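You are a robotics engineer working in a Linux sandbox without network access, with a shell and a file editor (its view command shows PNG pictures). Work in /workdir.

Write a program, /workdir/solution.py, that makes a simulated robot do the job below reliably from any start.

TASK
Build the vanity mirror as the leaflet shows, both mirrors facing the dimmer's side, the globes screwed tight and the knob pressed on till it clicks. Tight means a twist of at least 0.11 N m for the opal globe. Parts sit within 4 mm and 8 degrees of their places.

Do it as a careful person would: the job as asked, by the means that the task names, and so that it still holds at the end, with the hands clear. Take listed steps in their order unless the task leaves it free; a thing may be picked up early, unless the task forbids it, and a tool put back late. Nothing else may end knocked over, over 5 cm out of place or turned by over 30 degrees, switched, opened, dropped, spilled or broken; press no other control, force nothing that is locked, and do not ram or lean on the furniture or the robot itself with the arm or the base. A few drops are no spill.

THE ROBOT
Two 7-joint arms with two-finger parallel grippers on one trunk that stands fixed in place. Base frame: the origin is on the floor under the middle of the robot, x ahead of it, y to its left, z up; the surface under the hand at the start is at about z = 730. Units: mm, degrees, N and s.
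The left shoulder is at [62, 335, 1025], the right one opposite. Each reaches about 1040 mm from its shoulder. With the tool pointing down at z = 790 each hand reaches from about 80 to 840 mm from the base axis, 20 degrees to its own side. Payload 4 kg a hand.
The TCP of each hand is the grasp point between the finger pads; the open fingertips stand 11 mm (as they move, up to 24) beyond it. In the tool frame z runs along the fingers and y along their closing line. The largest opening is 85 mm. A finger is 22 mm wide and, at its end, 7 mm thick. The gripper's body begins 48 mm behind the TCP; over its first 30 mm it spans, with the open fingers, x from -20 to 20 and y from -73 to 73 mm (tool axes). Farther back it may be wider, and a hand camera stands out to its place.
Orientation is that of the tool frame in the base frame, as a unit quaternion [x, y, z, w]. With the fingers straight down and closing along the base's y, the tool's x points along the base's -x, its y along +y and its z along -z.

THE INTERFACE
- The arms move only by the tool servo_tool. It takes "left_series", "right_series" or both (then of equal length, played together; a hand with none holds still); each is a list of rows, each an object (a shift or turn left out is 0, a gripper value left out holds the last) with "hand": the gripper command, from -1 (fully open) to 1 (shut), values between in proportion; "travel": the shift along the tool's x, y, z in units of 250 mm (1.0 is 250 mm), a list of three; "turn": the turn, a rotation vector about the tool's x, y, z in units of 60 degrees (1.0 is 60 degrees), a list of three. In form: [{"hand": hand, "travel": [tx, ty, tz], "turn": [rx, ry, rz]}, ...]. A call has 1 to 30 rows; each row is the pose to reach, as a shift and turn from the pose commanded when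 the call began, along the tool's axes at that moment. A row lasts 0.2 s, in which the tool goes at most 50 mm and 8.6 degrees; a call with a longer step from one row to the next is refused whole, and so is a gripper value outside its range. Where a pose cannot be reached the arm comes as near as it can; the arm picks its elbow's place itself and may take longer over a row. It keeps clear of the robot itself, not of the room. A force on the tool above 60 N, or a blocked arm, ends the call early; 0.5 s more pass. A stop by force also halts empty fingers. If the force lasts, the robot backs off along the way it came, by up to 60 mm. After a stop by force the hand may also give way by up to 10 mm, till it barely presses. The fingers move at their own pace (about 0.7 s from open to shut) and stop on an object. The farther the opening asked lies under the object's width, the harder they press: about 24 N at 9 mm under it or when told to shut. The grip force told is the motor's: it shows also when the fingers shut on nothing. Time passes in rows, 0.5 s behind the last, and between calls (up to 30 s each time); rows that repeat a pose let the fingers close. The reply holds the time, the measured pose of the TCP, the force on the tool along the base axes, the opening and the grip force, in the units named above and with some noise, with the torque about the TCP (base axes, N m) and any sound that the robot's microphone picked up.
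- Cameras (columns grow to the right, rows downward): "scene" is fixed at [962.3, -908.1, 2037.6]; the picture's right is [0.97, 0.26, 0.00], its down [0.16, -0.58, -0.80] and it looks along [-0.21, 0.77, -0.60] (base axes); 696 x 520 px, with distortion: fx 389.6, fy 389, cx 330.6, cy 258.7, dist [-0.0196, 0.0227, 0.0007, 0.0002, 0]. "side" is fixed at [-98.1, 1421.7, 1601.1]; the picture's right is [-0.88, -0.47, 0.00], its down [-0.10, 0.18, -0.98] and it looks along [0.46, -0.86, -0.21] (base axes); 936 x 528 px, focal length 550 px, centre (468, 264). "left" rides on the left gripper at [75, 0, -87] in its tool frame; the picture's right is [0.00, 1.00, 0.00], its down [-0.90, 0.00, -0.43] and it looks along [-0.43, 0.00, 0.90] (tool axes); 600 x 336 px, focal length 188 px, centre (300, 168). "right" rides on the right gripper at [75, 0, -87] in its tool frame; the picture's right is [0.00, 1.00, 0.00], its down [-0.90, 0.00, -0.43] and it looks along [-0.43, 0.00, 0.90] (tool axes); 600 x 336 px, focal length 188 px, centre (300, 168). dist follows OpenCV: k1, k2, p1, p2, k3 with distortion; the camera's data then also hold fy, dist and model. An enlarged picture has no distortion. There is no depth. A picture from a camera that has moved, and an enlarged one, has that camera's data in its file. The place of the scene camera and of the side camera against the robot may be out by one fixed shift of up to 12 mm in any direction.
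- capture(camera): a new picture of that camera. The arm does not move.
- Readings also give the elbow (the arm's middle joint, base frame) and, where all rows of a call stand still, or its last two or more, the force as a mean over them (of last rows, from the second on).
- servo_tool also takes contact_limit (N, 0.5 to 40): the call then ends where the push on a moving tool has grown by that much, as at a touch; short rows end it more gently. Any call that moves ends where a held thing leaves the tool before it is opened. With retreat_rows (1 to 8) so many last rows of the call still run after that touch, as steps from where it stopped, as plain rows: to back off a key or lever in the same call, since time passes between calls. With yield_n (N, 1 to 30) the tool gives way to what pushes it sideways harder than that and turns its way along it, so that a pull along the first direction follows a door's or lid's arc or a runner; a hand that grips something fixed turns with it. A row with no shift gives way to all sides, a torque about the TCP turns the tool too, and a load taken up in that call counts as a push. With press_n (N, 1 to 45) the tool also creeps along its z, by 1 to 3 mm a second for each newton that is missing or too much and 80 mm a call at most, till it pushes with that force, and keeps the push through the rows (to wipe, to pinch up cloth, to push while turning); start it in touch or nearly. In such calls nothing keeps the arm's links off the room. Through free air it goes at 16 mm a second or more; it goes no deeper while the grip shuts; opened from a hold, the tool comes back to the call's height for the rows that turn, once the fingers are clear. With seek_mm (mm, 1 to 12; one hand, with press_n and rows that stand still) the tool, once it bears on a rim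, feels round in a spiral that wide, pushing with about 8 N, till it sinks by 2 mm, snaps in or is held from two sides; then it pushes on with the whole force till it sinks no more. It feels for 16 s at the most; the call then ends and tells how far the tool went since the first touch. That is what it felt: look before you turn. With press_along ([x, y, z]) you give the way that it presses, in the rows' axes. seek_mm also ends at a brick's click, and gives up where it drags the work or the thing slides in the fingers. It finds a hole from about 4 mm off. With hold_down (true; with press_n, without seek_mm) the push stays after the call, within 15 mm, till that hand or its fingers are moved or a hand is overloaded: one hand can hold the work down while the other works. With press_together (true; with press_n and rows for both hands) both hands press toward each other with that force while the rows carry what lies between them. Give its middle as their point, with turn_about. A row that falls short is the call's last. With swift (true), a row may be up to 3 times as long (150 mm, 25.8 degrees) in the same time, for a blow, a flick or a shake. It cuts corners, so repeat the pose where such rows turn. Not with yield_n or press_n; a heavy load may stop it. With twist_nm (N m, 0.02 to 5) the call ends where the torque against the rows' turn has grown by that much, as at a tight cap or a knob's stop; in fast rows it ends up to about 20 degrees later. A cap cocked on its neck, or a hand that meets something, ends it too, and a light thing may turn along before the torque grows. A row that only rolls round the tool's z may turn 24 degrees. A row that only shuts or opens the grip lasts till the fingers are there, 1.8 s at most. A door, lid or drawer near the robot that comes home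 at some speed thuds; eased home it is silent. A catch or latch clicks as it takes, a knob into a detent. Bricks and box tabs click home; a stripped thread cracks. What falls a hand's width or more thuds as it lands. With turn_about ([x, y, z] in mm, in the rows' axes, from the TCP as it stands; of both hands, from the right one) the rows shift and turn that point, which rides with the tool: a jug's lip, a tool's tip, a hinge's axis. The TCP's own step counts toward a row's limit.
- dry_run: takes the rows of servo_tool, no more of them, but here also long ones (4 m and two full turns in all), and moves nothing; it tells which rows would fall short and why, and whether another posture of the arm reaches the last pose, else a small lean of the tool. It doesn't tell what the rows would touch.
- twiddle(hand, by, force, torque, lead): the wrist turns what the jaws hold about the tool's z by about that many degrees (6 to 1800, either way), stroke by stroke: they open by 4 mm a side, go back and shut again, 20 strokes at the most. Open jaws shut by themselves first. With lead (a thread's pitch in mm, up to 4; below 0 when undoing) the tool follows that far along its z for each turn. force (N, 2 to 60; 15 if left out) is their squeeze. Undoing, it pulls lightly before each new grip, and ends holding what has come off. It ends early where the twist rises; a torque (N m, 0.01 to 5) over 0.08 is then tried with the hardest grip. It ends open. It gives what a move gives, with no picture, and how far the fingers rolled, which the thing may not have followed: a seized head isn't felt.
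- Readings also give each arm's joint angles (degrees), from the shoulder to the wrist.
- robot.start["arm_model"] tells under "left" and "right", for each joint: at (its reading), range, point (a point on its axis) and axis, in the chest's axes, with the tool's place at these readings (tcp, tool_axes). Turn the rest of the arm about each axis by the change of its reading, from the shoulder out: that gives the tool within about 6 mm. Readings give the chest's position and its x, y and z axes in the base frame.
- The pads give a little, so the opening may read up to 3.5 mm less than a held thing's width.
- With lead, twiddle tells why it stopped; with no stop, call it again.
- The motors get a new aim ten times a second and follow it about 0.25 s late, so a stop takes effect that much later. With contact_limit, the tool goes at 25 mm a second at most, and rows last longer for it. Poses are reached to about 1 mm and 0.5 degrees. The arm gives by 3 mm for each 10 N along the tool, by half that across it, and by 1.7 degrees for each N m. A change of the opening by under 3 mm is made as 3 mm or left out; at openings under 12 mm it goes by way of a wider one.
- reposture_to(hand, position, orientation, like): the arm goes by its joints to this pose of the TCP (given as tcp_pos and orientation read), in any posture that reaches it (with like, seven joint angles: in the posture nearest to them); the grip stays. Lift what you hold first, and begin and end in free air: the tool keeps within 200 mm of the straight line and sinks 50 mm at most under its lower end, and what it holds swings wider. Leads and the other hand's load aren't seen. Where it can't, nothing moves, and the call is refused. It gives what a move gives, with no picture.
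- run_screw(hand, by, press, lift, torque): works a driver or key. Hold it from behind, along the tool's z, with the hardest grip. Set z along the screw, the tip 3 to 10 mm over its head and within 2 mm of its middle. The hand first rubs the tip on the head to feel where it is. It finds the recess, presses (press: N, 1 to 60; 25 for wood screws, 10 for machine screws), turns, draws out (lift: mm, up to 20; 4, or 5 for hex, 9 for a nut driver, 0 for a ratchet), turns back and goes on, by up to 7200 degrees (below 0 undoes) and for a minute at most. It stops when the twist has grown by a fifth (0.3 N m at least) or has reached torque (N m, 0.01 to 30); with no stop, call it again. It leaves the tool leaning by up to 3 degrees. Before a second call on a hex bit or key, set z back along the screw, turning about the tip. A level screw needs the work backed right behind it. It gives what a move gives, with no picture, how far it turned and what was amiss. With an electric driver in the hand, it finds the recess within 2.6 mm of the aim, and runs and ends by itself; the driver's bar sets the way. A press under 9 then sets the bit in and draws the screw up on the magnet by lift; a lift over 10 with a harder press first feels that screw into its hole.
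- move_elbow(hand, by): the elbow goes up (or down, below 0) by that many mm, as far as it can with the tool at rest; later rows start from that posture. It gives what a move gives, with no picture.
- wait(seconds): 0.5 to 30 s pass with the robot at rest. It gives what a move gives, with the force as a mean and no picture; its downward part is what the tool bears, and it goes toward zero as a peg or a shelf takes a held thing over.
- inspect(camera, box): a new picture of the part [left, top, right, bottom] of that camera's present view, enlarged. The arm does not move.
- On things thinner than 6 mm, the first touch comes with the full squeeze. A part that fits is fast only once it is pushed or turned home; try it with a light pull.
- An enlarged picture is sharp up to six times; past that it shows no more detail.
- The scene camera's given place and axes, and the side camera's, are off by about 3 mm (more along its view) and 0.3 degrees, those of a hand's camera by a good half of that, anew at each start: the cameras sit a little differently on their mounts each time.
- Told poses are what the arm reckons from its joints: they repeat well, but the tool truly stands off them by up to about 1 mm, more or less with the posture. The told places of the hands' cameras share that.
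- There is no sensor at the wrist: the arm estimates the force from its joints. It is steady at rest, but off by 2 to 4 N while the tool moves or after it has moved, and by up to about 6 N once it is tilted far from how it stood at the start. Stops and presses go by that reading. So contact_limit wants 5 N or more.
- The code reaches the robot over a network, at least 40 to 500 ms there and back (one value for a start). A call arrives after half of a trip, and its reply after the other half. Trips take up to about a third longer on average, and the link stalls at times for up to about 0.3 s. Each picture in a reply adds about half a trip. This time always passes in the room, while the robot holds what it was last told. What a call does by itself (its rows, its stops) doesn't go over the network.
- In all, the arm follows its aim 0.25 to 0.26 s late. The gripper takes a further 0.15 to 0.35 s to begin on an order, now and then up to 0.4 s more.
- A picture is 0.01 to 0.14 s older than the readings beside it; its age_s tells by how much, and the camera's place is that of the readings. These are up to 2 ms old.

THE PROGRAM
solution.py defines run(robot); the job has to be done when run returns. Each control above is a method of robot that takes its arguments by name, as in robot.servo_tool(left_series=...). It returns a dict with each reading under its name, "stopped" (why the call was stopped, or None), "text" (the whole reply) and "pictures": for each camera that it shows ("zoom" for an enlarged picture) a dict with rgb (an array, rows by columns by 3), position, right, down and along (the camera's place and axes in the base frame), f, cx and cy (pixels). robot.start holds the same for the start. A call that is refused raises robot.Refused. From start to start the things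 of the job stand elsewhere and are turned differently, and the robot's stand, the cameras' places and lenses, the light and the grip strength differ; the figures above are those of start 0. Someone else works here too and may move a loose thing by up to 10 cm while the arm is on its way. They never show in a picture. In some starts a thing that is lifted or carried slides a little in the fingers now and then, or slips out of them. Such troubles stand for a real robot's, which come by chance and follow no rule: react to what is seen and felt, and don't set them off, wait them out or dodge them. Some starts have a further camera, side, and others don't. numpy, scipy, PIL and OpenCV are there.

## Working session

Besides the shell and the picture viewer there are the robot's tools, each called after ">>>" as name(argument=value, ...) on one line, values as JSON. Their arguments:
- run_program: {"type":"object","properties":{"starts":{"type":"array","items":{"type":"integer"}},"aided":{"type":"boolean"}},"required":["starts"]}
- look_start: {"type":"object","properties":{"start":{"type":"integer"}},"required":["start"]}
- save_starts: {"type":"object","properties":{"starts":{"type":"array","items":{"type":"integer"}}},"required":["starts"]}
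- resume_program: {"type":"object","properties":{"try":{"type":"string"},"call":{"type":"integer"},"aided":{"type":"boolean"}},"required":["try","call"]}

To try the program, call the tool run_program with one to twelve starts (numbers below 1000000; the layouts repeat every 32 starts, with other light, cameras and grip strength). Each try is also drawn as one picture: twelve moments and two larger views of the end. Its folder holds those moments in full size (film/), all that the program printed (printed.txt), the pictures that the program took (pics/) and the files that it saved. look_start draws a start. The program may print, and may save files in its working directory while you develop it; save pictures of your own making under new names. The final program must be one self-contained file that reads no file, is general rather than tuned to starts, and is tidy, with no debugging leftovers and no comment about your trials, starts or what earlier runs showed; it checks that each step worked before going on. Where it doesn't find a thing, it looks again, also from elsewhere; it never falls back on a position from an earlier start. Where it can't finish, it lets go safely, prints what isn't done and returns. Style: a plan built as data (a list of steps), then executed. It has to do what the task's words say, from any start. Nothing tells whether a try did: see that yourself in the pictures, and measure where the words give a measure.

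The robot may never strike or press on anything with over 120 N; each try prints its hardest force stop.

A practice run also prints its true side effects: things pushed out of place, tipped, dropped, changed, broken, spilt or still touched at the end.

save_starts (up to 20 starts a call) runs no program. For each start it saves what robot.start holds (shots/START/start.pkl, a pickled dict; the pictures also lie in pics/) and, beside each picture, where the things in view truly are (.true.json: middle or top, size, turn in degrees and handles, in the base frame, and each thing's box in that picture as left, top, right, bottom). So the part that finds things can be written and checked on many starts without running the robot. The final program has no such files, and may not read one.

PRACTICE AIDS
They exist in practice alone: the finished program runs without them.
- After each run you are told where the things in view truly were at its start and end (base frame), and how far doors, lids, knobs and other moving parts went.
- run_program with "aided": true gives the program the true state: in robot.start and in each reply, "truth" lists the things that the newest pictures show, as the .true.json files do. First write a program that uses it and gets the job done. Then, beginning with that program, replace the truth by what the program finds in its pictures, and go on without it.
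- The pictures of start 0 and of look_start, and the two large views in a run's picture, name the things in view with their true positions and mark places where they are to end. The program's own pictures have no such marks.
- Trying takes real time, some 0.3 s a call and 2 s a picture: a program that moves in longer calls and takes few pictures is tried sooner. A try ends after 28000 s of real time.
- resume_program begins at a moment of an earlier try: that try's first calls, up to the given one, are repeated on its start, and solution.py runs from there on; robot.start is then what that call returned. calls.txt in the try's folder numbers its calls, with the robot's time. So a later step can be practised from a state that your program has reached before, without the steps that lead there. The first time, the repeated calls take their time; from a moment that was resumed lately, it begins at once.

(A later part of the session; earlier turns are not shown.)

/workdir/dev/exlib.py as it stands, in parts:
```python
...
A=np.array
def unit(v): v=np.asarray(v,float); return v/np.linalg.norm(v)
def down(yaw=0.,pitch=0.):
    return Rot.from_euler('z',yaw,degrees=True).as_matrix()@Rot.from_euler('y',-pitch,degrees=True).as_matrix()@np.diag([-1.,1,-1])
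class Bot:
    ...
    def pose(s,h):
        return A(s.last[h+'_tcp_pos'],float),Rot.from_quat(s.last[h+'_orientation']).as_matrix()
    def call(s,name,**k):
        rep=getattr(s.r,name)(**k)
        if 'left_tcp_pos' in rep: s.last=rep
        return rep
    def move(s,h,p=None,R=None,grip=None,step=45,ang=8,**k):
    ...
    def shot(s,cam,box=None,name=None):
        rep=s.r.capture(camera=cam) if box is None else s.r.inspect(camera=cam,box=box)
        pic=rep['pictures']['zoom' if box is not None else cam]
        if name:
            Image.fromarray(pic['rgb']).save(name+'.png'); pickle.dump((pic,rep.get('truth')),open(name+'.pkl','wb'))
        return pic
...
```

>>> run_program(starts=[0], aided=true)

```text
start 0: the program ran to its end; ended at 5 s after 10 calls; force stops 0; side effects: none; picture: runs/002_start0/film.png
truly, at the start (base frame, mm): vanity mirror base middle [510.0, 30.0, 756.0], turned 5.0 degrees; grooved post middle [411.0, 336.0, 822.0], turned -91.0 degrees; grooved post middle [410.0, 266.0, 822.0], turned 179.0 degrees; mirror panel middle [566.0, 349.0, 804.0], turned -91.0 degrees; light bar middle [684.0, -278.0, 751.0], turned 54.0 degrees; round magnifier middle [338.0, -305.0, 777.0], turned 100.0 degrees; opal globe middle [444.0, -284.0, 750.0], turned -165.0 degrees; opal globe middle [346.0, -89.0, 750.0], turned -143.0 degrees; opal globe middle [332.0, -172.0, 750.0], turned 169.0 degrees; opal globe middle [412.0, -360.0, 750.0], turned -67.0 degrees; dimmer knob middle [441.0, -105.0, 745.0], turned 76.0 degrees; oak magnifier rest middle [403.0, -248.0, 747.0], turned -91.0 degrees; purple work mat middle [492.0, 70.0, 733.0], turned -91.0 degrees; oak globe rest middle [513.0, -220.0, 745.0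], turned -91.0 degrees; oak post rest middle [410.0, 301.0, 748.0], turned -91.0 degrees; vanity mirror leaflet middle [790.0, 69.0, 863.0], turned -89.0 degrees
truly, at the end (base frame, mm): vanity mirror base middle [510.0, 30.0, 756.0], turned 5.0 degrees; grooved post middle [411.0, 336.0, 822.0], turned -91.0 degrees; grooved post middle [410.0, 266.0, 822.0], turned 179.0 degrees; mirror panel middle [566.0, 349.0, 804.0], turned -91.0 degrees; light bar middle [684.0, -278.0, 751.0], turned 54.0 degrees; round magnifier middle [338.0, -305.0, 777.0], turned 100.0 degrees; opal globe middle [444.0, -284.0, 750.0], turned -165.0 degrees; opal globe middle [346.0, -89.0, 750.0], turned -143.0 degrees; opal globe middle [332.0, -172.0, 750.0], turned 169.0 degrees; opal globe middle [412.0, -360.0, 750.0], turned -67.0 degrees; dimmer knob middle [441.0, -105.0, 745.0], turned 76.0 degrees; vanity mirror leaflet middle [790.0, 69.0, 863.0], turned -89.0 degrees; purple work mat middle [492.0, 70.0, 733.0], turned -91.0 degrees; oak magnifier rest middle [403.0, -248.0, 747.0], turned -91.0 degrees; oak globe rest middle [513.0, -220.0, 745.0], turned -91.0 degrees; oak mirror rest middle [566.0, 349.0, 747.0], turned -91.0 degrees
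time_s: 1.9
left_tcp_pos: [643.4, 69.3, 1013.0]
left_orientation: [-0.002, 0.976, 0.0, 0.216]
left_contact_force: [-0.1, 0.9, -1.4]
left_wrist_torque: [-0.15, -0.05, -0.08]
left_gripper_width: 85.3
left_grasp_force: 0.1
left_joint angles: [20.8, 32.8, -15.6, 74.3, 26.5, 54.9, 135.5]
left_elbow: [274.0, 255.0, 1379.0]
right_tcp_pos: [463.7, -283.6, 1068.1]
right_orientation: [0.0, 1.0, 0.001, 0.001]
right_contact_force: [-0.4, 0.1, -0.2]
right_wrist_torque: [-0.03, -0.05, -0.02]
right_gripper_width: 85.3
right_grasp_force: 0.1
right_joint angles: [-41.1, 33.1, -81.0, 85.5, 32.7, 88.7, 141.0]
right_elbow: [221.9, -486.1, 1381.0]
left joints allow a turn about the tool's z of: [50.0, -360.0]
chest position: [-0.0, 0.2, 1024.7]
chest axes: [[1.0, 0.0, 0.0], [0.0, 1.0, 0.0], [0.0, 0.0, 1.0]]
[]
(336, 600, 3) 376.1
(336, 600, 3) 631.8
(517, 696, 3) 955.1
(528, 936, 3) 1397.4
```

```bash
cd /workdir; ls -R runs/002_start0 | head -50; cat runs/002_start0/calls.txt
```

```text
runs/002_start0:
calls.txt
film
film.png
leaf0.pkl
leaf0.png
leaf1.pkl
leaf1.png
leaf2.pkl
leaf2.png
leaf3.pkl
leaf3.png
leaf4.pkl
leaf4.png
leaf5.pkl
leaf5.png
leaf6.pkl
leaf6.png
pics
printed.txt
sc.pkl
sc.png
si.pkl
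si.png
solution.py

runs/002_start0/film:
00_0s.png
01_0s.png
02_0s.png
03_5s.png
04_5s.png
05_5s.png
06_5s.png
07_5s.png
08_5s.png
09_5s.png
10_5s.png
11_5s.png

runs/002_start0/pics:
000_left.json
000_left.png
000_right.json
000_right.png
000_scene.json
000_scene.png
000_side.json
000_side.png
002_left.json
1 1.9 s servo_tool
2 2.0 s capture
3 2.4 s inspect
4 2.8 s inspect
5 3.2 s inspect
6 3.6 s inspect
7 4.1 s inspect
8 4.5 s inspect
9 4.9 s inspect
10 5.3 s inspect
```

View /workdir/runs/002_start0/film.png

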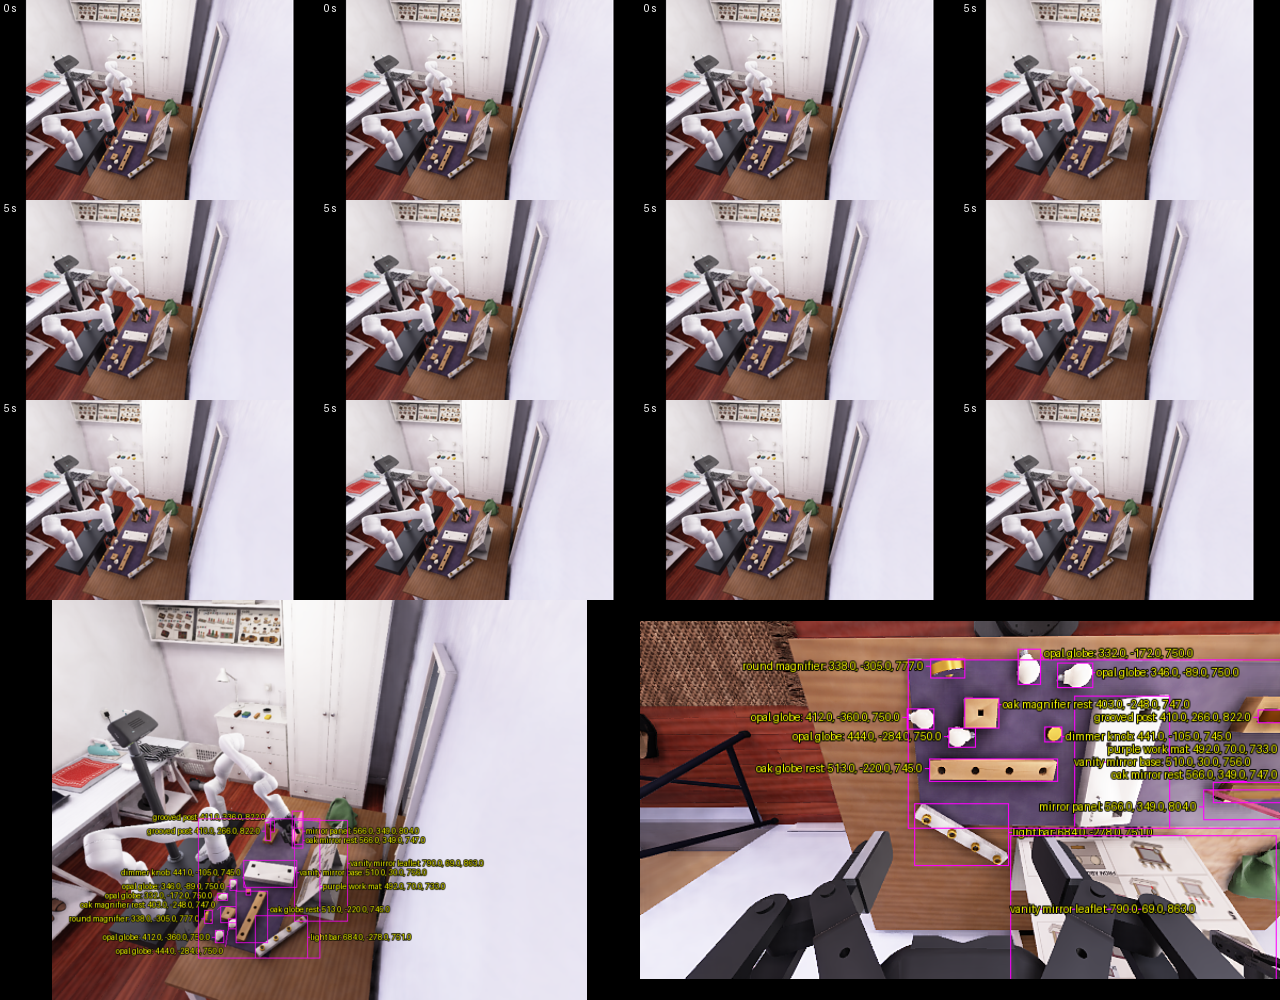

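```bash
cd /workdir/runs/002_start0; python3 - <<'E'
from PIL import Image
ims=[Image.open(f'leaf{i}.png').rotate(180) for i in [0,1,6,5,4,3]]
W=Image.new('RGB',(1200,336*3))
for i,im in enumerate(ims): W.paste(im,((i%2)*600,(i//2)*336))
W.save('/workdir/pics/leaf.png')
E
```

```text
(no output)
```

View /workdir/pics/leaf.png

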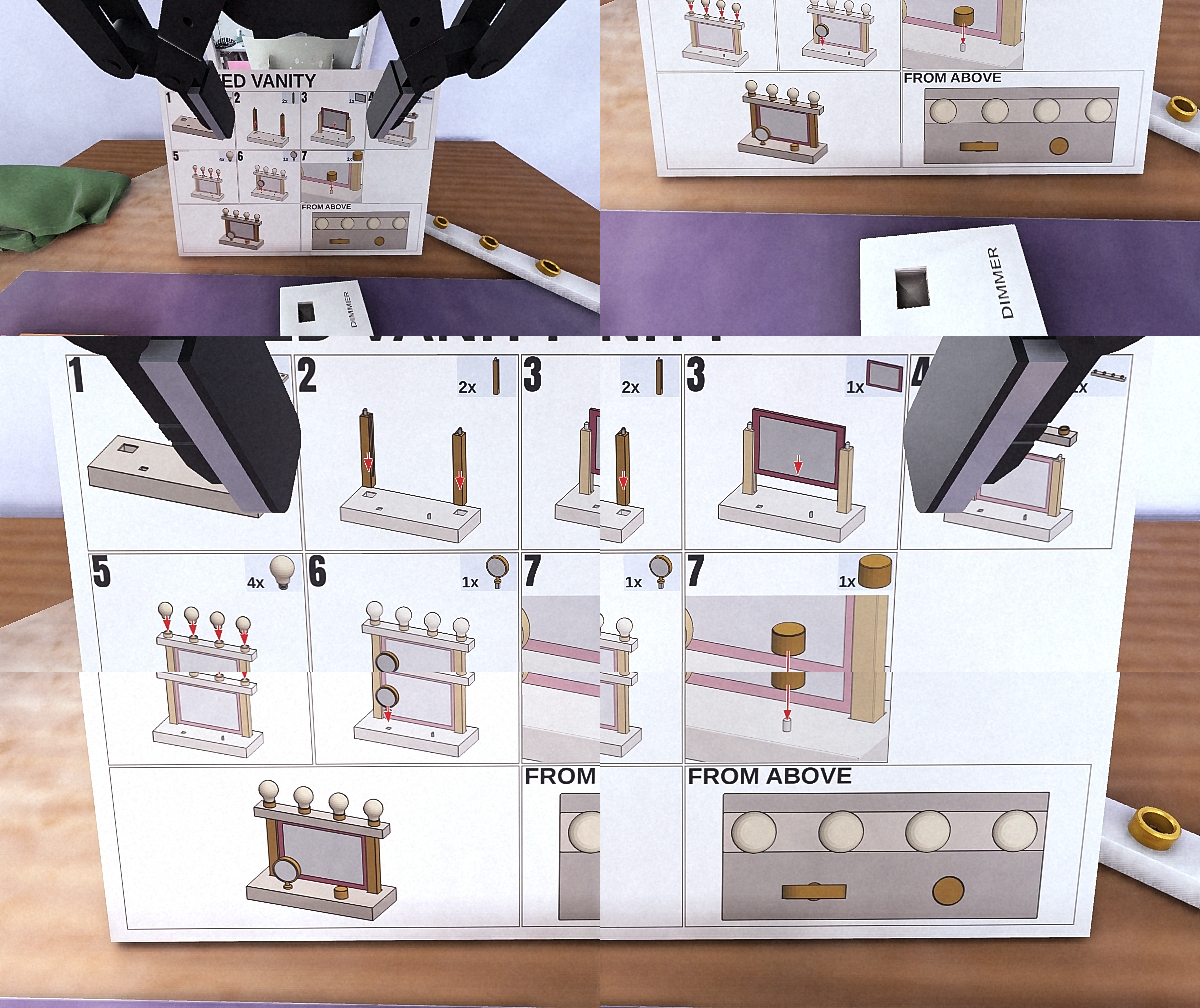

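```bash
cd /workdir; cat >> dev/exlib.py <<'E'
def project(pic,P):
    d=A(P,float)-pic['position']; z=d@pic['along']
    return A([pic['cx']+pic['f']*(d@pic['right'])/z,pic['cy']+pic['f']*(d@pic['down'])/z]),z
def handcam(b,h):
    p,R=b.pose(h)
    return dict(position=p+R@A([75,0,-87.]),right=R@A([0,1.,0]),down=R@unit([-.9026,0,-.4305]),along=R@unit([-.4305,0,.9026]),f=188.,cx=300.,cy=168.)
def zoom_on(b,h,P,width,name):
    uv,z=project(handcam(b,h),P); w=max(100,188*width/z); hh=w*336/600
    x0=np.clip(uv[0]-w/2,0,600-w); y0=np.clip(uv[1]-hh/2,0,336-hh)
    return b.shot(h,[int(x0),int(y0),int(x0+w),int(y0+hh)],name)
def view(b,h,P,dist,yaw,elev,width,name,off=15):
    pitch=90-elev-25.5+off
    R=down(yaw,pitch); ray=Rot.from_euler('z',yaw,degrees=True).apply([np.cos(np.radians(elev)),0,-np.sin(np.radians(elev))])
    p=A(P,float)-ray*dist-R@A([75,0,-87.])
    cur=b.pose(h)[0]
    b.move(h,[cur[0],cur[1],max(cur[2],1000)]); b.move(h,[p[0],p[1],max(p[2],1000)],R); rep=b.move(h,p,R)
    print(name,np.round(p),rep[h+'_tcp_pos'],rep['stopped'])
    return zoom_on(b,h,P,width,name)
E
cat > dev/ex1.py <<'E'
def run(robot):
    b=Bot(robot)
    view(b,'left',[510,30,765],280,90,88,300,'a0')
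    view(b,'left',[510,30,765],280,85,55,300,'a1')
    view(b,'left',[410,301,903],170,0,88,110,'a2')
    view(b,'left',[410,301,840],260,30,40,300,'a3')
    view(b,'left',[410,301,840],260,-150,50,300,'a4')
    view(b,'left',[566,349,804],260,-10,55,260,'a5')
    view(b,'left',[566,349,804],260,-170,55,260,'a6')
    view(b,'left',[566,349,868],200,0,89,220,'a7')
    b.move('left',[450,300,1060],down())
    view(b,'right',[684,-278,760],250,-36,88,290,'b0')
    view(b,'right',[684,-278,760],250,-36,45,290,'b1')
    view(b,'right',[338,-305,777],210,10,45,160,'b2')
    view(b,'right',[338,-305,777],210,-170,55,160,'b3')
    view(b,'right',[346,-89,750],170,30,50,100,'b4')
    view(b,'right',[441,-105,745],170,0,50,80,'b5')
    view(b,'right',[513,-220,754],220,0,60,280,'b6')
    view(b,'right',[403,-248,758],170,0,75,100,'b7')
E
cat dev/exlib.py dev/ex1.py > solution.py
cat > dev/mont.py <<'E'
import sys
from PIL import Image, ImageDraw
out=sys.argv[1]; cols=int(sys.argv[2]); files=sys.argv[3:]
ims=[Image.open(f).convert('RGB') for f in files]
import os
rot=os.environ.get('ROT'); sc=float(os.environ.get('SC',1))
ims=[(im.rotate(180) if rot else im).resize((int(im.width*sc),int(im.height*sc)),Image.LANCZOS) for im in ims]
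w=max(i.width for i in ims); h=max(i.height for i in ims)
W=Image.new('RGB',(w*cols,h*((len(ims)+cols-1)//cols)))
for i,im in enumerate(ims):
    W.paste(im,((i%cols)*w,(i//cols)*h)); ImageDraw.Draw(W).text(((i%cols)*w+3,(i//cols)*h+2),'/'.join(files[i].split('/')[-3:])[-40:],fill=(0,255,0))
W.save(out)
E
```

```text
(no output)
```

>>> run_program(starts=[0])

```text
start 0: the program ran to its end; ended at 90 s after 65 calls; force stops 0; side effects: none; picture: runs/003_start0/film.png
truly, at the start (base frame, mm): vanity mirror base middle [510.0, 30.0, 756.0], turned 5.0 degrees; grooved post middle [411.0, 336.0, 822.0], turned -91.0 degrees; grooved post middle [410.0, 266.0, 822.0], turned 179.0 degrees; mirror panel middle [566.0, 349.0, 804.0], turned -91.0 degrees; light bar middle [684.0, -278.0, 751.0], turned 54.0 degrees; round magnifier middle [338.0, -305.0, 777.0], turned 100.0 degrees; opal globe middle [444.0, -284.0, 750.0], turned -165.0 degrees; opal globe middle [346.0, -89.0, 750.0], turned -143.0 degrees; opal globe middle [332.0, -172.0, 750.0], turned 169.0 degrees; opal globe middle [412.0, -360.0, 750.0], turned -67.0 degrees; dimmer knob middle [441.0, -105.0, 745.0], turned 76.0 degrees; oak magnifier rest middle [403.0, -248.0, 747.0], turned -91.0 degrees; purple work mat middle [492.0, 70.0, 733.0], turned -91.0 degrees; oak globe rest middle [513.0, -220.0, 745.0], turned -91.0 degrees; oak post rest middle [410.0, 301.0, 748.0], turned -91.0 degrees; vanity mirror leaflet middle [790.0, 69.0, 863.0], turned -89.0 degrees
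truly, at the end (base frame, mm): vanity mirror base middle [510.0, 30.0, 756.0], turned 5.0 degrees; grooved post middle [411.0, 336.0, 822.0], turned -91.0 degrees; grooved post middle [410.0, 266.0, 822.0], turned 179.0 degrees; mirror panel middle [566.0, 349.0, 804.0], turned -91.0 degrees; light bar middle [684.0, -278.0, 751.0], turned 54.0 degrees; round magnifier middle [338.0, -305.0, 777.0], turned 100.0 degrees; opal globe middle [444.0, -284.0, 750.0], turned -165.0 degrees; opal globe middle [346.0, -89.0, 750.0], turned -143.0 degrees; opal globe middle [332.0, -172.0, 750.0], turned 169.0 degrees; opal globe middle [412.0, -360.0, 750.0], turned -67.0 degrees; dimmer knob middle [441.0, -105.0, 745.0], turned 76.0 degrees; oak magnifier rest middle [403.0, -248.0, 747.0], turned -91.0 degrees; oak globe rest middle [513.0, -220.0, 745.0], turned -91.0 degrees; oak post rest middle [410.0, 301.0, 748.0], turned -91.0 degrees; oak mirror rest middle [566.0, 349.0, 747.0], turned -91.0 degrees; purple work mat middle [492.0, 70.0, 733.0], turned -91.0 degrees
a0 [510.  82. 948.] [510.1, 82.6, 948.4] None
a1 [505. -26. 946.] [504.7, -26.0, 946.0] None
a2 [465. 301. 976.] [465.4, 301.7, 975.2] None
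a3 [336. 258. 988.] [335.2, 257.6, 987.4] None
a4 [ 461.  331. 1000.] [409.3, 299.9, 1000.6] None
a5 [522. 357. 969.] [522.2, 356.7, 969.0] None
a6 [610. 357. 969.] [543.9, 354.5, 999.2] None
a7 [622. 349. 970.] [621.8, 348.1, 970.1] None
b0 [ 727. -309.  913.] [725.8, -309.6, 913.2] None
b1 [ 631. -239.  908.] [630.6, -238.1, 907.7] None
b2 [ 301. -311.  896.] [302.0, -310.8, 998.0] None
b3 [ 354. -302.  901.] [353.6, -301.7, 900.3] None
b4 [345. -90. 841.] [344.9, -89.8, 841.9] None
b5 [ 440. -105.  836.] [439.4, -105.0, 835.8] None
b6 [ 503. -220.  888.] [502.5, -220.1, 887.3] None
b7 [ 441. -248.  841.] [438.9, -248.3, 840.8] None
```

```bash
cd /workdir/runs/003_start0; ROT=1 python3 ../../dev/mont.py ../../pics/m1.png 2 a?.png; ROT=1 python3 ../../dev/mont.py ../../pics/m2.png 2 b?.png
```

```text
(no output)
```

View /workdir/pics/m1.png

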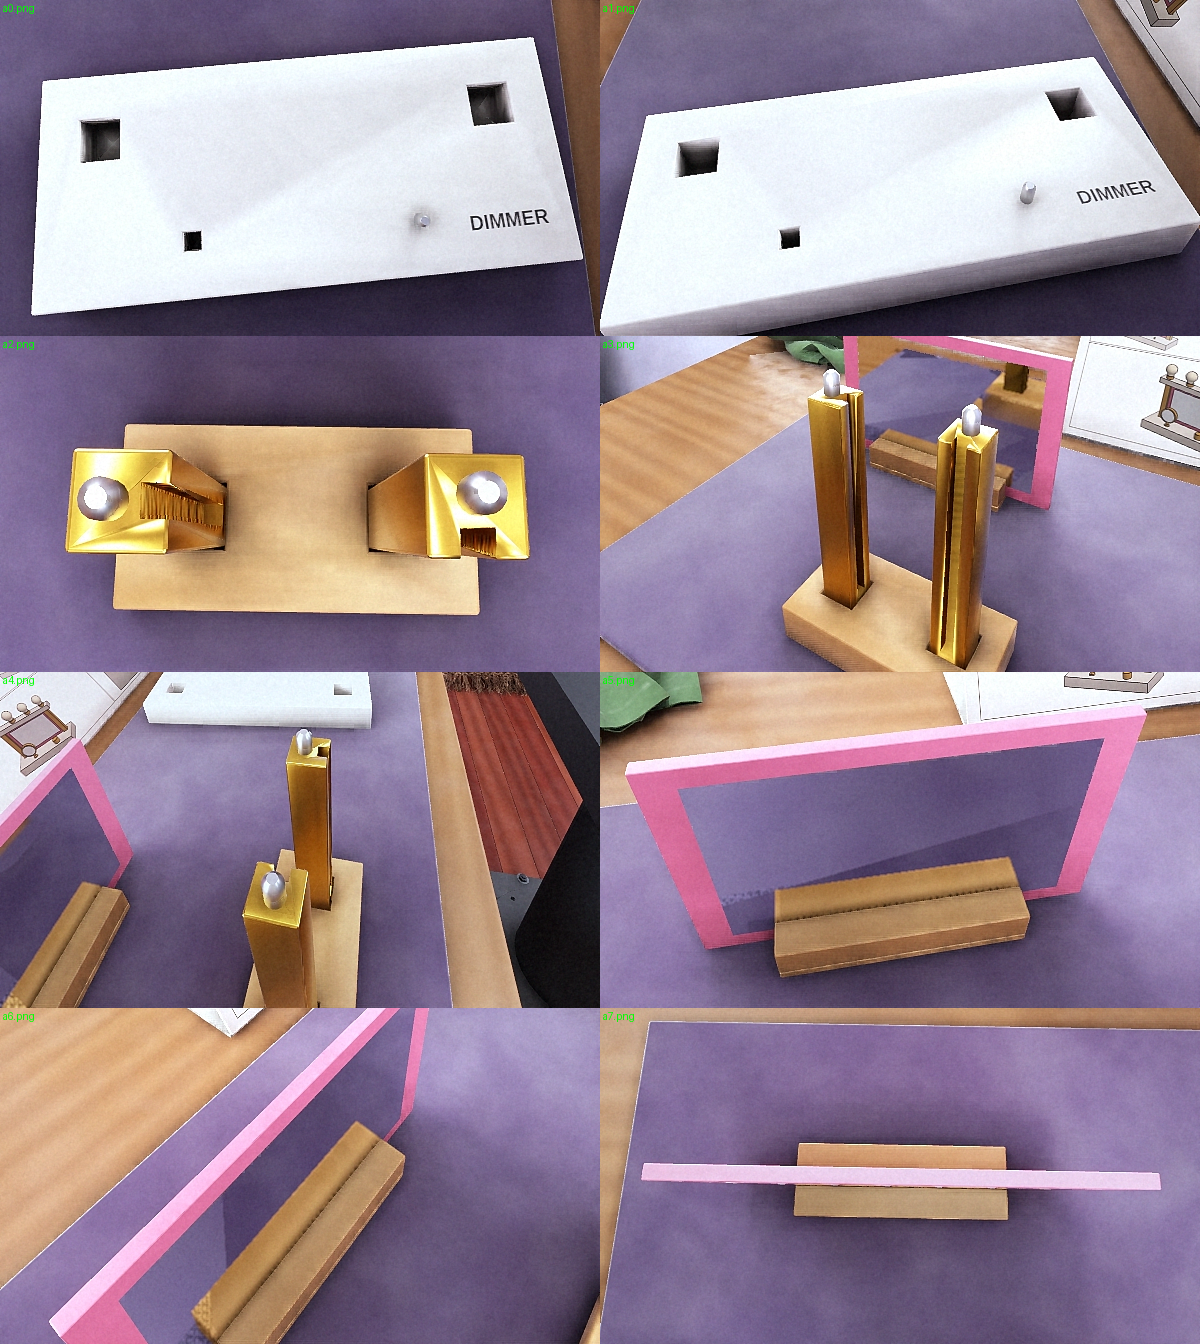

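View /workdir/pics/m2.png

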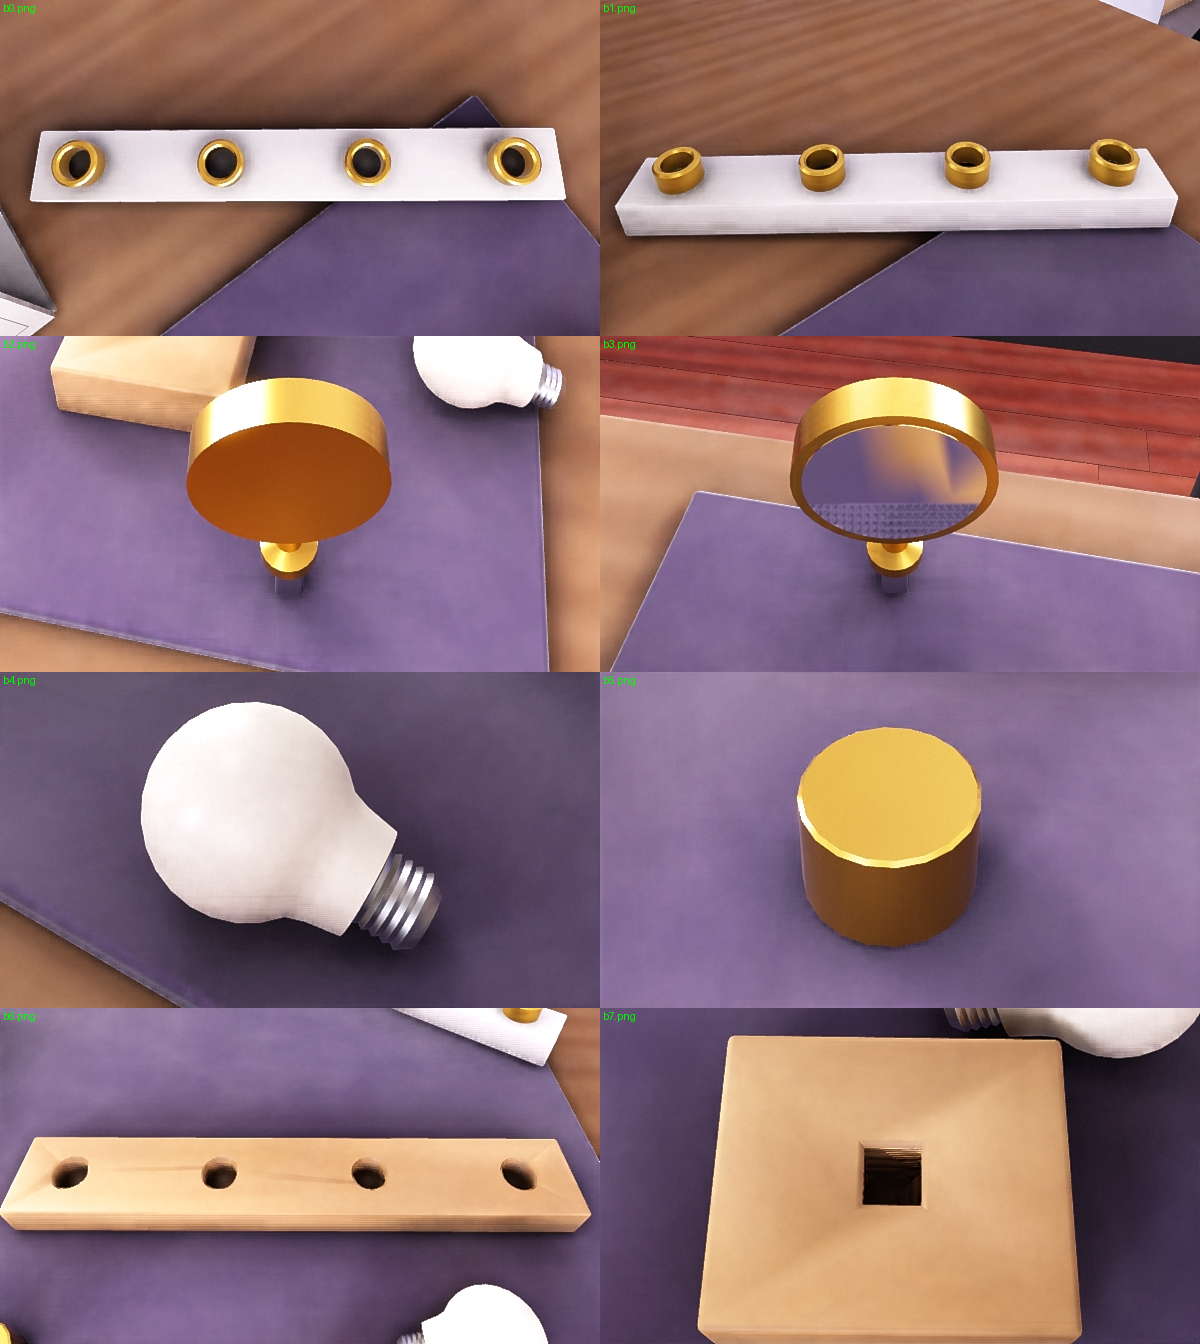

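```bash
cd /workdir; ROT=1 SC=0.66 python3 dev/mont.py pics/m1.png 4 $(for i in $(seq 0 15); do echo shots/$i/pics/000_right.png; done); ROT=1 SC=0.66 python3 dev/mont.py pics/m2.png 4 $(for i in $(seq 0 15); do echo shots/$i/pics/000_left.png; done)
python3 - <<'E'
import pickle
for i in range(16):
    s=pickle.load(open(f'/workdir/shots/{i}/start.pkl','rb'))
    print(i,[(k,p['rgb'].shape[:2],round(p['f']),'dist' in p) for k,p in s['pictures'].items()], s['pictures']['scene']['position'], s['pictures']['left']['position']-s['left_tcp_pos'],s['left_orientation'])
E
```

```text
0 [('scene', (520, 696), 390, True), ('right', (336, 600), 188, False), ('left', (336, 600), 188, False), ('side', (528, 936), 550, False)] [ 962.3 -908.1 2037.6] [-75.3   0.   86.9] [0.0, 1.0, 0.0, 0.0]
1 [('scene', (520, 696), 391, True), ('right', (336, 600), 188, False), ('left', (336, 600), 188, False), ('side', (528, 936), 545, False)] [1024.5 -870.2 1955.4] [-75.3  -0.2  86.7] [0.001, 1.0, 0.0, 0.0]
2 [('scene', (520, 696), 445, True), ('right', (336, 600), 188, False), ('left', (336, 600), 188, False), ('side', (528, 936), 529, False)] [ -134.1 -1140.8  2095.7] [-75.3  -0.2  86.6] [0.0, 1.0, 0.0, 0.001]
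3 [('scene', (520, 696), 364, True), ('right', (336, 600), 188, False), ('left', (336, 600), 188, False), ('side', (528, 936), 725, False)] [  851.4 -1075.9  1937.8] [-74.9   0.2  86.7] [0.0, 1.0, 0.0, 0.0]
4 [('scene', (520, 696), 390, True), ('right', (336, 600), 188, False), ('left', (336, 600), 188, False), ('side', (528, 936), 725, False)] [ 822.1  887.2 1983.1] [-75.2   0.1  86.9] [0.0, 1.0, 0.0, 0.0]
5 [('scene', (520, 696), 506, True), ('right', (336, 600), 188, False), ('left', (336, 600), 188, False), ('side', (528, 936), 554, False)] [ 1045.  -1216.6  2138.8] [-74.8   0.3  87.1] [0.001, 1.0, -0.001, 0.0]
6 [('scene', (520, 696), 362, True), ('right', (336, 600), 188, False), ('left', (336, 600), 188, False), ('side', (528, 936), 415, False)] [ 726.2 -684.1 2247. ] [-75.1   0.2  86.9] [0.001, 1.0, 0.0, 0.0]
7 [('scene', (520, 696), 586, True), ('right', (336, 600), 188, False), ('left', (336, 600), 188, False), ('side', (528, 936), 689, False)] [ -432.6 -1462.6  2261. ] [-74.9  -0.1  86.7] [0.0, 1.0, 0.0, 0.0]
8 [('scene', (520, 696), 504, True), ('right', (336, 600), 188, False), ('left', (336, 600), 188, False), ('side', (528, 936), 664, False)] [ 409.8 1330.4 2182.8] [-75.2   0.2  87.2] [0.001, 1.0, 0.0, 0.0]
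9 [('scene', (520, 696), 400, True), ('right', (336, 600), 188, False), ('left', (336, 600), 188, False), ('side', (528, 936), 725, False)] [ 958.2 1009.3 1968.1] [-75.3   0.1  87.1] [0.001, 1.0, 0.0, 0.0]
10 [('scene', (520, 696), 385, True), ('right', (336, 600), 188, False), ('left', (336, 600), 188, False), ('side', (528, 936), 725, False)] [ 653.1  808.9 2196.9] [-75.4  -0.1  86.9] [0.001, 1.0, 0.0, 0.001]
11 [('scene', (520, 696), 505, True), ('right', (336, 600), 188, False), ('left', (336, 600), 188, False), ('side', (528, 936), 699, False)] [   9.2 1240.2 2040.6] [-75.2  -0.1  86.9] [0.0, 1.0, 0.0, 0.0]
12 [('scene', (520, 696), 516, True), ('right', (336, 600), 188, False), ('left', (336, 600), 188, False), ('side', (528, 936), 659, False)] [ 681.3 1288.2 2243.1] [-74.9   0.   86.7] [0.0, 1.0, 0.0, 0.0]
13 [('scene', (520, 696), 505, True), ('right', (336, 600), 188, False), ('left', (336, 600), 188, False), ('side', (528, 936), 725, False)] [  73.6 1407.7 2053. ] [-75.2   0.2  86.9] [0.001, 1.0, 0.0, 0.0]
14 [('scene', (520, 696), 478, True), ('right', (336, 600), 188, False), ('left', (336, 600), 188, False), ('side', (528, 936), 627, False)] [  645.1 -1405.   2068.4] [-75.    0.   86.8] [0.0, 1.0, 0.0, 0.0]
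15 [('scene', (520, 696), 352, True), ('right', (336, 600), 188, False), ('left', (336, 600), 188, False), ('side', (528, 936), 696, False)] [ 141.7 -502.7 2257.3] [-75.1   0.1  87.1] [0.0, 1.0, 0.0, 0.0]
```

View /workdir/pics/m1.png

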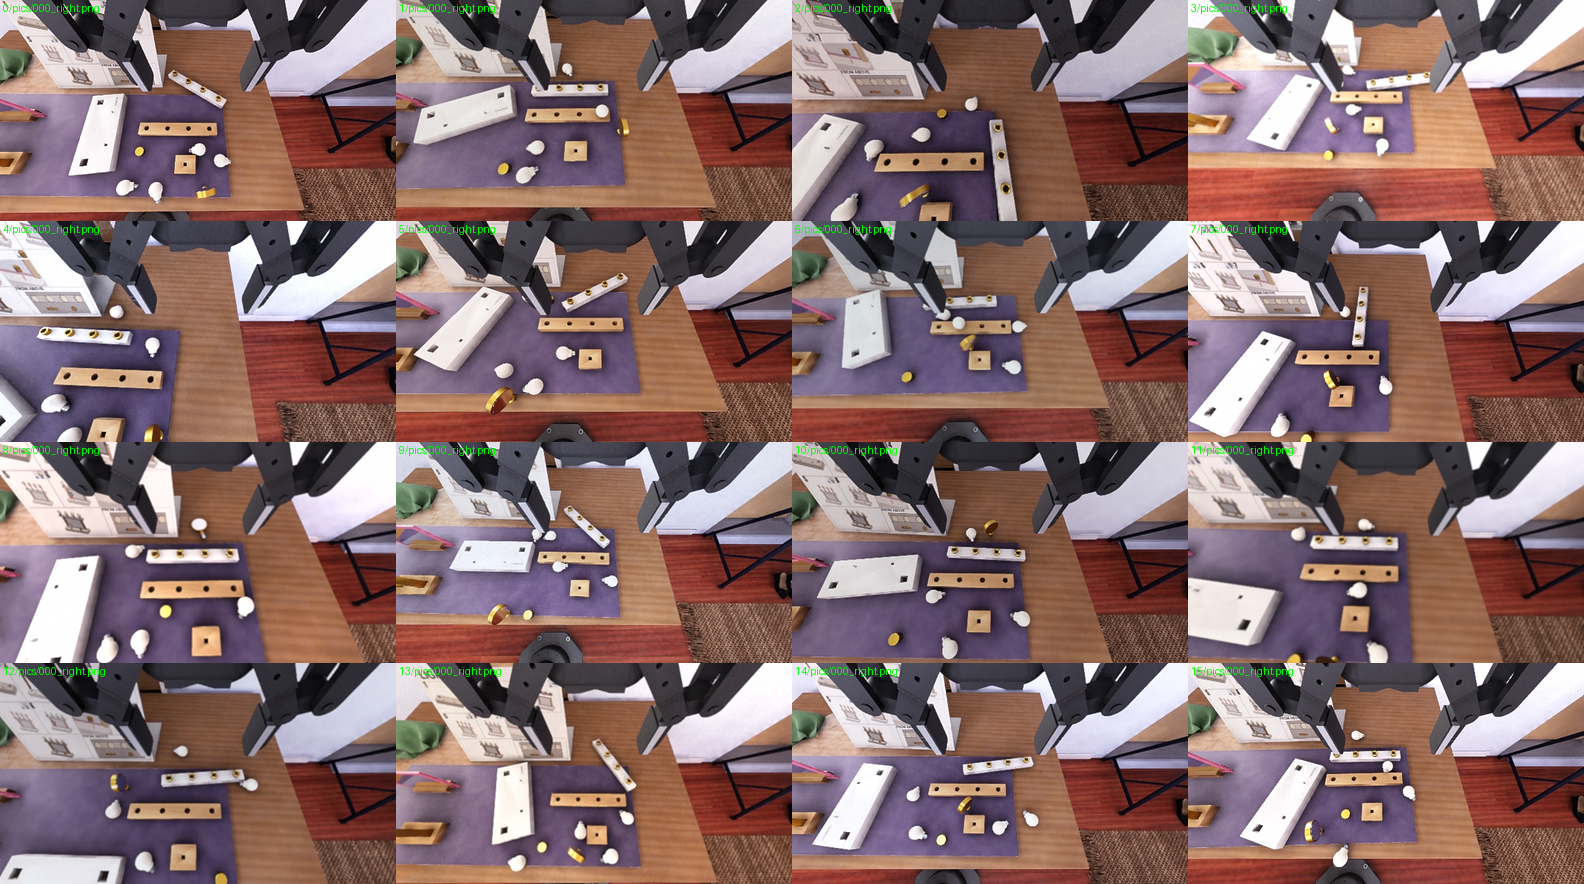

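View /workdir/pics/m2.png

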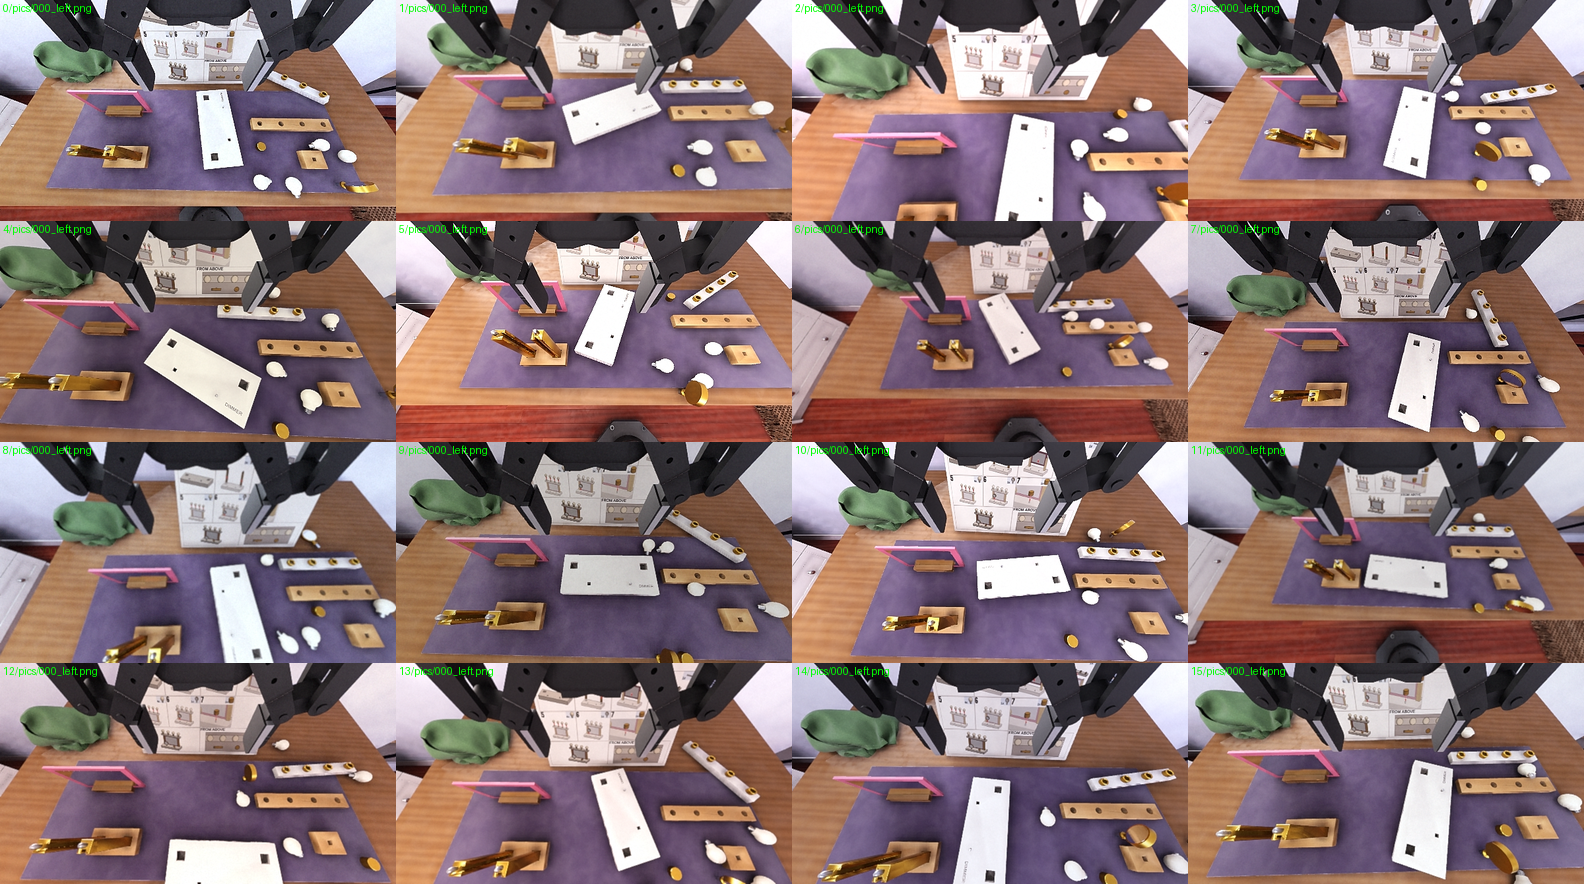

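```bash
cd /workdir; cat > dev/ex1.py <<'E'
def run(robot):
    b=Bot(robot)
    t=time.time()
    b.move('right',[450,-260,1050],down(0,0)@Rot.from_euler('z',0,degrees=True).as_matrix())
    b.move('left',[450,150,1000],down(0,0))
    R=down(90,64.5)
    b.move('right',[450,-260,1100],down(-90,0));b.move('right',[450,-260,1100],down(-180,0));b.move('right',[450,-260,1100],down(-270,0))
    rep=b.move('right',[450,-200,1130],down(90,45)); print(rep['text'])
    zoom_on(b,'right',[450,150,1080],520,'g0')
    b.move('left',R=down(90,0))
    zoom_on(b,'right',[450,150,1080],520,'g1')
    b.move('left',grip=0.15);b.call('wait',seconds=1); print(b.last['left_gripper_width'])
    zoom_on(b,'right',[450,150,1030],300,'g2')
    b.move('right',[450,-300,1100],down(90,0))
    for g in [-1,-.8,-.5,-.2,0,.2,.5,.7,.9,1,-1]:
        rep=b.move('left',grip=g); print(g,rep['left_gripper_width'],rep['left_grasp_force'],rep['time_s'])
    b.move('left',[600,349,1000],down(170,0))
    view(b,'left',[566,349,804],260,170,65,260,'g3')
    rng=np.random.default_rng(0)
    for k in range(4):
        p=A([450,150,1000])+rng.uniform(-80,80,3); R=down(rng.uniform(60,200),0)
        for j in range(4):
            b.move('left',p,R); q,Q=b.pose('left'); print(k,j,np.round(q-p,1),np.round(Rot.from_matrix(Q@R.T).as_rotvec(degrees=True),2),b.last['left_contact_force'])
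        b.call('wait',seconds=1); q,Q=b.pose('left'); print('w',np.round(q-p,1),np.round(Rot.from_matrix(Q@R.T).as_rotvec(degrees=True),2),b.last['left_contact_force'])
    rep=robot.dry_run(left_series=[dict(travel=[-2,0,0]),dict(travel=[0,0,0],turn=[0,0,3])]); print({k:v for k,v in rep.items()})
    print(time.time()-t)
E
cat dev/exlib.py dev/ex1.py > solution.py
```

```text
(no output)
```

>>> run_program(starts=[0])

```text
start 0: the program ran to its end; ended at 74 s after 50 calls; force stops 0; side effects: none; picture: runs/004_start0/film.png
truly, at the start (base frame, mm): vanity mirror base middle [510.0, 30.0, 756.0], turned 5.0 degrees; grooved post middle [411.0, 336.0, 822.0], turned -91.0 degrees; grooved post middle [410.0, 266.0, 822.0], turned 179.0 degrees; mirror panel middle [566.0, 349.0, 804.0], turned -91.0 degrees; light bar middle [684.0, -278.0, 751.0], turned 54.0 degrees; round magnifier middle [338.0, -305.0, 777.0], turned 100.0 degrees; opal globe middle [444.0, -284.0, 750.0], turned -165.0 degrees; opal globe middle [346.0, -89.0, 750.0], turned -143.0 degrees; opal globe middle [332.0, -172.0, 750.0], turned 169.0 degrees; opal globe middle [412.0, -360.0, 750.0], turned -67.0 degrees; dimmer knob middle [441.0, -105.0, 745.0], turned 76.0 degrees; oak magnifier rest middle [403.0, -248.0, 747.0], turned -91.0 degrees; purple work mat middle [492.0, 70.0, 733.0], turned -91.0 degrees; oak globe rest middle [513.0, -220.0, 745.0], turned -91.0 degrees; oak post rest middle [410.0, 301.0, 748.0], turned -91.0 degrees; vanity mirror leaflet middle [790.0, 69.0, 863.0], turned -89.0 degrees
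truly, at the end (base frame, mm): vanity mirror base middle [510.0, 30.0, 756.0], turned 5.0 degrees; grooved post middle [411.0, 336.0, 822.0], turned -91.0 degrees; grooved post middle [410.0, 266.0, 822.0], turned 179.0 degrees; mirror panel middle [566.0, 349.0, 804.0], turned -91.0 degrees; light bar middle [684.0, -278.0, 751.0], turned 54.0 degrees; round magnifier middle [338.0, -305.0, 777.0], turned 100.0 degrees; opal globe middle [444.0, -284.0, 750.0], turned -165.0 degrees; opal globe middle [346.0, -89.0, 750.0], turned -143.0 degrees; opal globe middle [332.0, -172.0, 750.0], turned 169.0 degrees; opal globe middle [412.0, -360.0, 750.0], turned -67.0 degrees; dimmer knob middle [441.0, -105.0, 745.0], turned 76.0 degrees; purple work mat middle [492.0, 70.0, 733.0], turned -91.0 degrees; vanity mirror leaflet middle [790.0, 69.0, 863.0], turned -89.0 degrees; oak magnifier rest middle [403.0, -248.0, 747.0], turned -91.0 degrees; oak globe rest middle [513.0, -220.0, 745.0], turned -91.0 degrees; oak post rest middle [410.0, 301.0, 748.0], turned -91.0 degrees
 [0.7, -0.4, -2.1]
left_wrist_torque: [-0.09, 0.12, 0.08]
left_gripper_width: 85.3
left_grasp_force: 0.1
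left_joint angles: [9.3, 20.5, -21.3, 91.7, 7.8, 69.3, 147.9]
left_elbow: [203.9, 311.9, 1419.9]
right_tcp_pos: [450.4, -200.2, 1130.5]
right_orientation: [0.656, -0.652, -0.271, -0.267]
right_contact_force: [-0.1, -0.8, -3.7]
right_wrist_torque: [0.38, -0.05, -0.17]
right_gripper_width: 85.3
right_grasp_force: 0.1
right_joint angles: [-29.6, 15.0, -21.8, 91.2, -38.7, 84.4, -74.4]
right_elbow: [149.8, -387.9, 1432.0]
right joints allow a turn about the tool's z of: [100.0, -350.0]
chest position: [-0.0, 0.2, 1024.7]
chest axes: [[1.0, 0.0, 0.0], [0.0, 1.0, 0.0], [0.0, 0.0, 1.0]]
36.0
-1 84.7 0.0 24.5
-0.8 76.8 0.0 25.8
-0.5 64.1 0.1 27.1
-0.2 50.8 0.1 28.4
0 42.9 0.1 29.7
0.2 33.9 0.0 31.0
0.5 20.9 0.1 32.3
0.7 12.8 0.0 33.5
0.9 3.5 0.1 34.8
1 0.0 19.3 36.3
-1 85.3 0.0 38.2
g3 [581. 346. 974.] [580.9, 346.2, 973.9] None
0 0 [-0.8  0.2  0.6] [ 0.33  0.34 -0.46] [-0.8, 0.9, -0.1]
0 1 [ 1.  -0.3 -0.3] [-0.28  0.24  0.26] [-0.9, 0.0, -0.4]
0 2 [-0.8 -0.3  0.2] [-0.14 -0.22  0.2 ] [-0.2, 0.8, -1.1]
0 3 [0.5 0.  0.5] [-0.14 -0.22  0.36] [0.4, 1.5, -1.4]
w [0.4 0.  0.5] [-0.14 -0.22  0.36] [0.3, 1.5, -1.4]
1 0 [ 1.3 -0.   0.2] [ 0.38  0.17 -0.32] [0.0, 0.0, -1.3]
1 1 [-0.7 -0.  -0.5] [-0.1   0.13 -0.43] [0.1, 1.0, -1.1]
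1 2 [ 0.7  0.1 -0.5] [-0.1   0.13  0.04] [-0.7, 0.9, -0.5]
1 3 [-0.6  0.2  0.5] [ 0.06 -0.36  0.04] [-0.2, 1.9, -1.2]
w [-0.4  0.3  0.3] [ 0.06 -0.36  0.04] [-0.1, 1.9, -1.5]
2 0 [ 0.3 -0.2 -0. ] [ 0.06 -0.1   0.44] [1.0, -0.5, -1.3]
2 1 [ 0.5 -0.3 -0. ] [0.03 0.41 0.03] [0.9, -0.1, -1.0]
2 2 [-0.7 -0.5 -0. ] [ 0.06 -0.1   0.03] [0.8, 0.8, -1.7]
2 3 [0.  0.8 0.2] [ 0.06 -0.1   0.03] [0.9, 0.6, -0.7]
w [-0.1  0.7  0.2] [ 0.06 -0.1   0.03] [0.8, 0.6, -0.8]
3 0 [-0.2 -0.7  0.3] [ 0.17  0.15 -0.02] [-0.3, 1.1, 0.0]
3 1 [-0.6 -0.5  0.3] [-0.15  0.17 -0.18] [-0.8, 0.5, -0.9]
3 2 [0.2 0.7 0.1] [-0.02 -0.32 -0.18] [0.0, 0.4, -0.4]
3 3 [-0.1  0.1 -0.5] [-0.08  0.08  0.3 ] [-0.5, 0.8, -1.4]
w [-0.2 -0.1 -0.5] [-0.24  0.09  0.3 ] [-1.0, 1.2, -0.7]
{'stopped': None, 'text': 'left hand would fall short: row 2 (row 2: joint 6, 7 at its end (1 is at the shoulder); short by 71.0 mm and 26.0 degrees; another posture of the arm reaches the last pose)', 'left hand would fall short': 'row 2 (row 2: joint 6, 7 at its end (1 is at the shoulder); short by 71.0 mm and 26.0 degrees; another posture of the arm reaches the last pose)', 'pictures': {}}
20.558764219284058
```

```bash
cd /workdir/runs/004_start0; ROT=1 python3 ../../dev/mont.py ../../pics/m1.png 2 g?.png
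```

```text
(no output)
```

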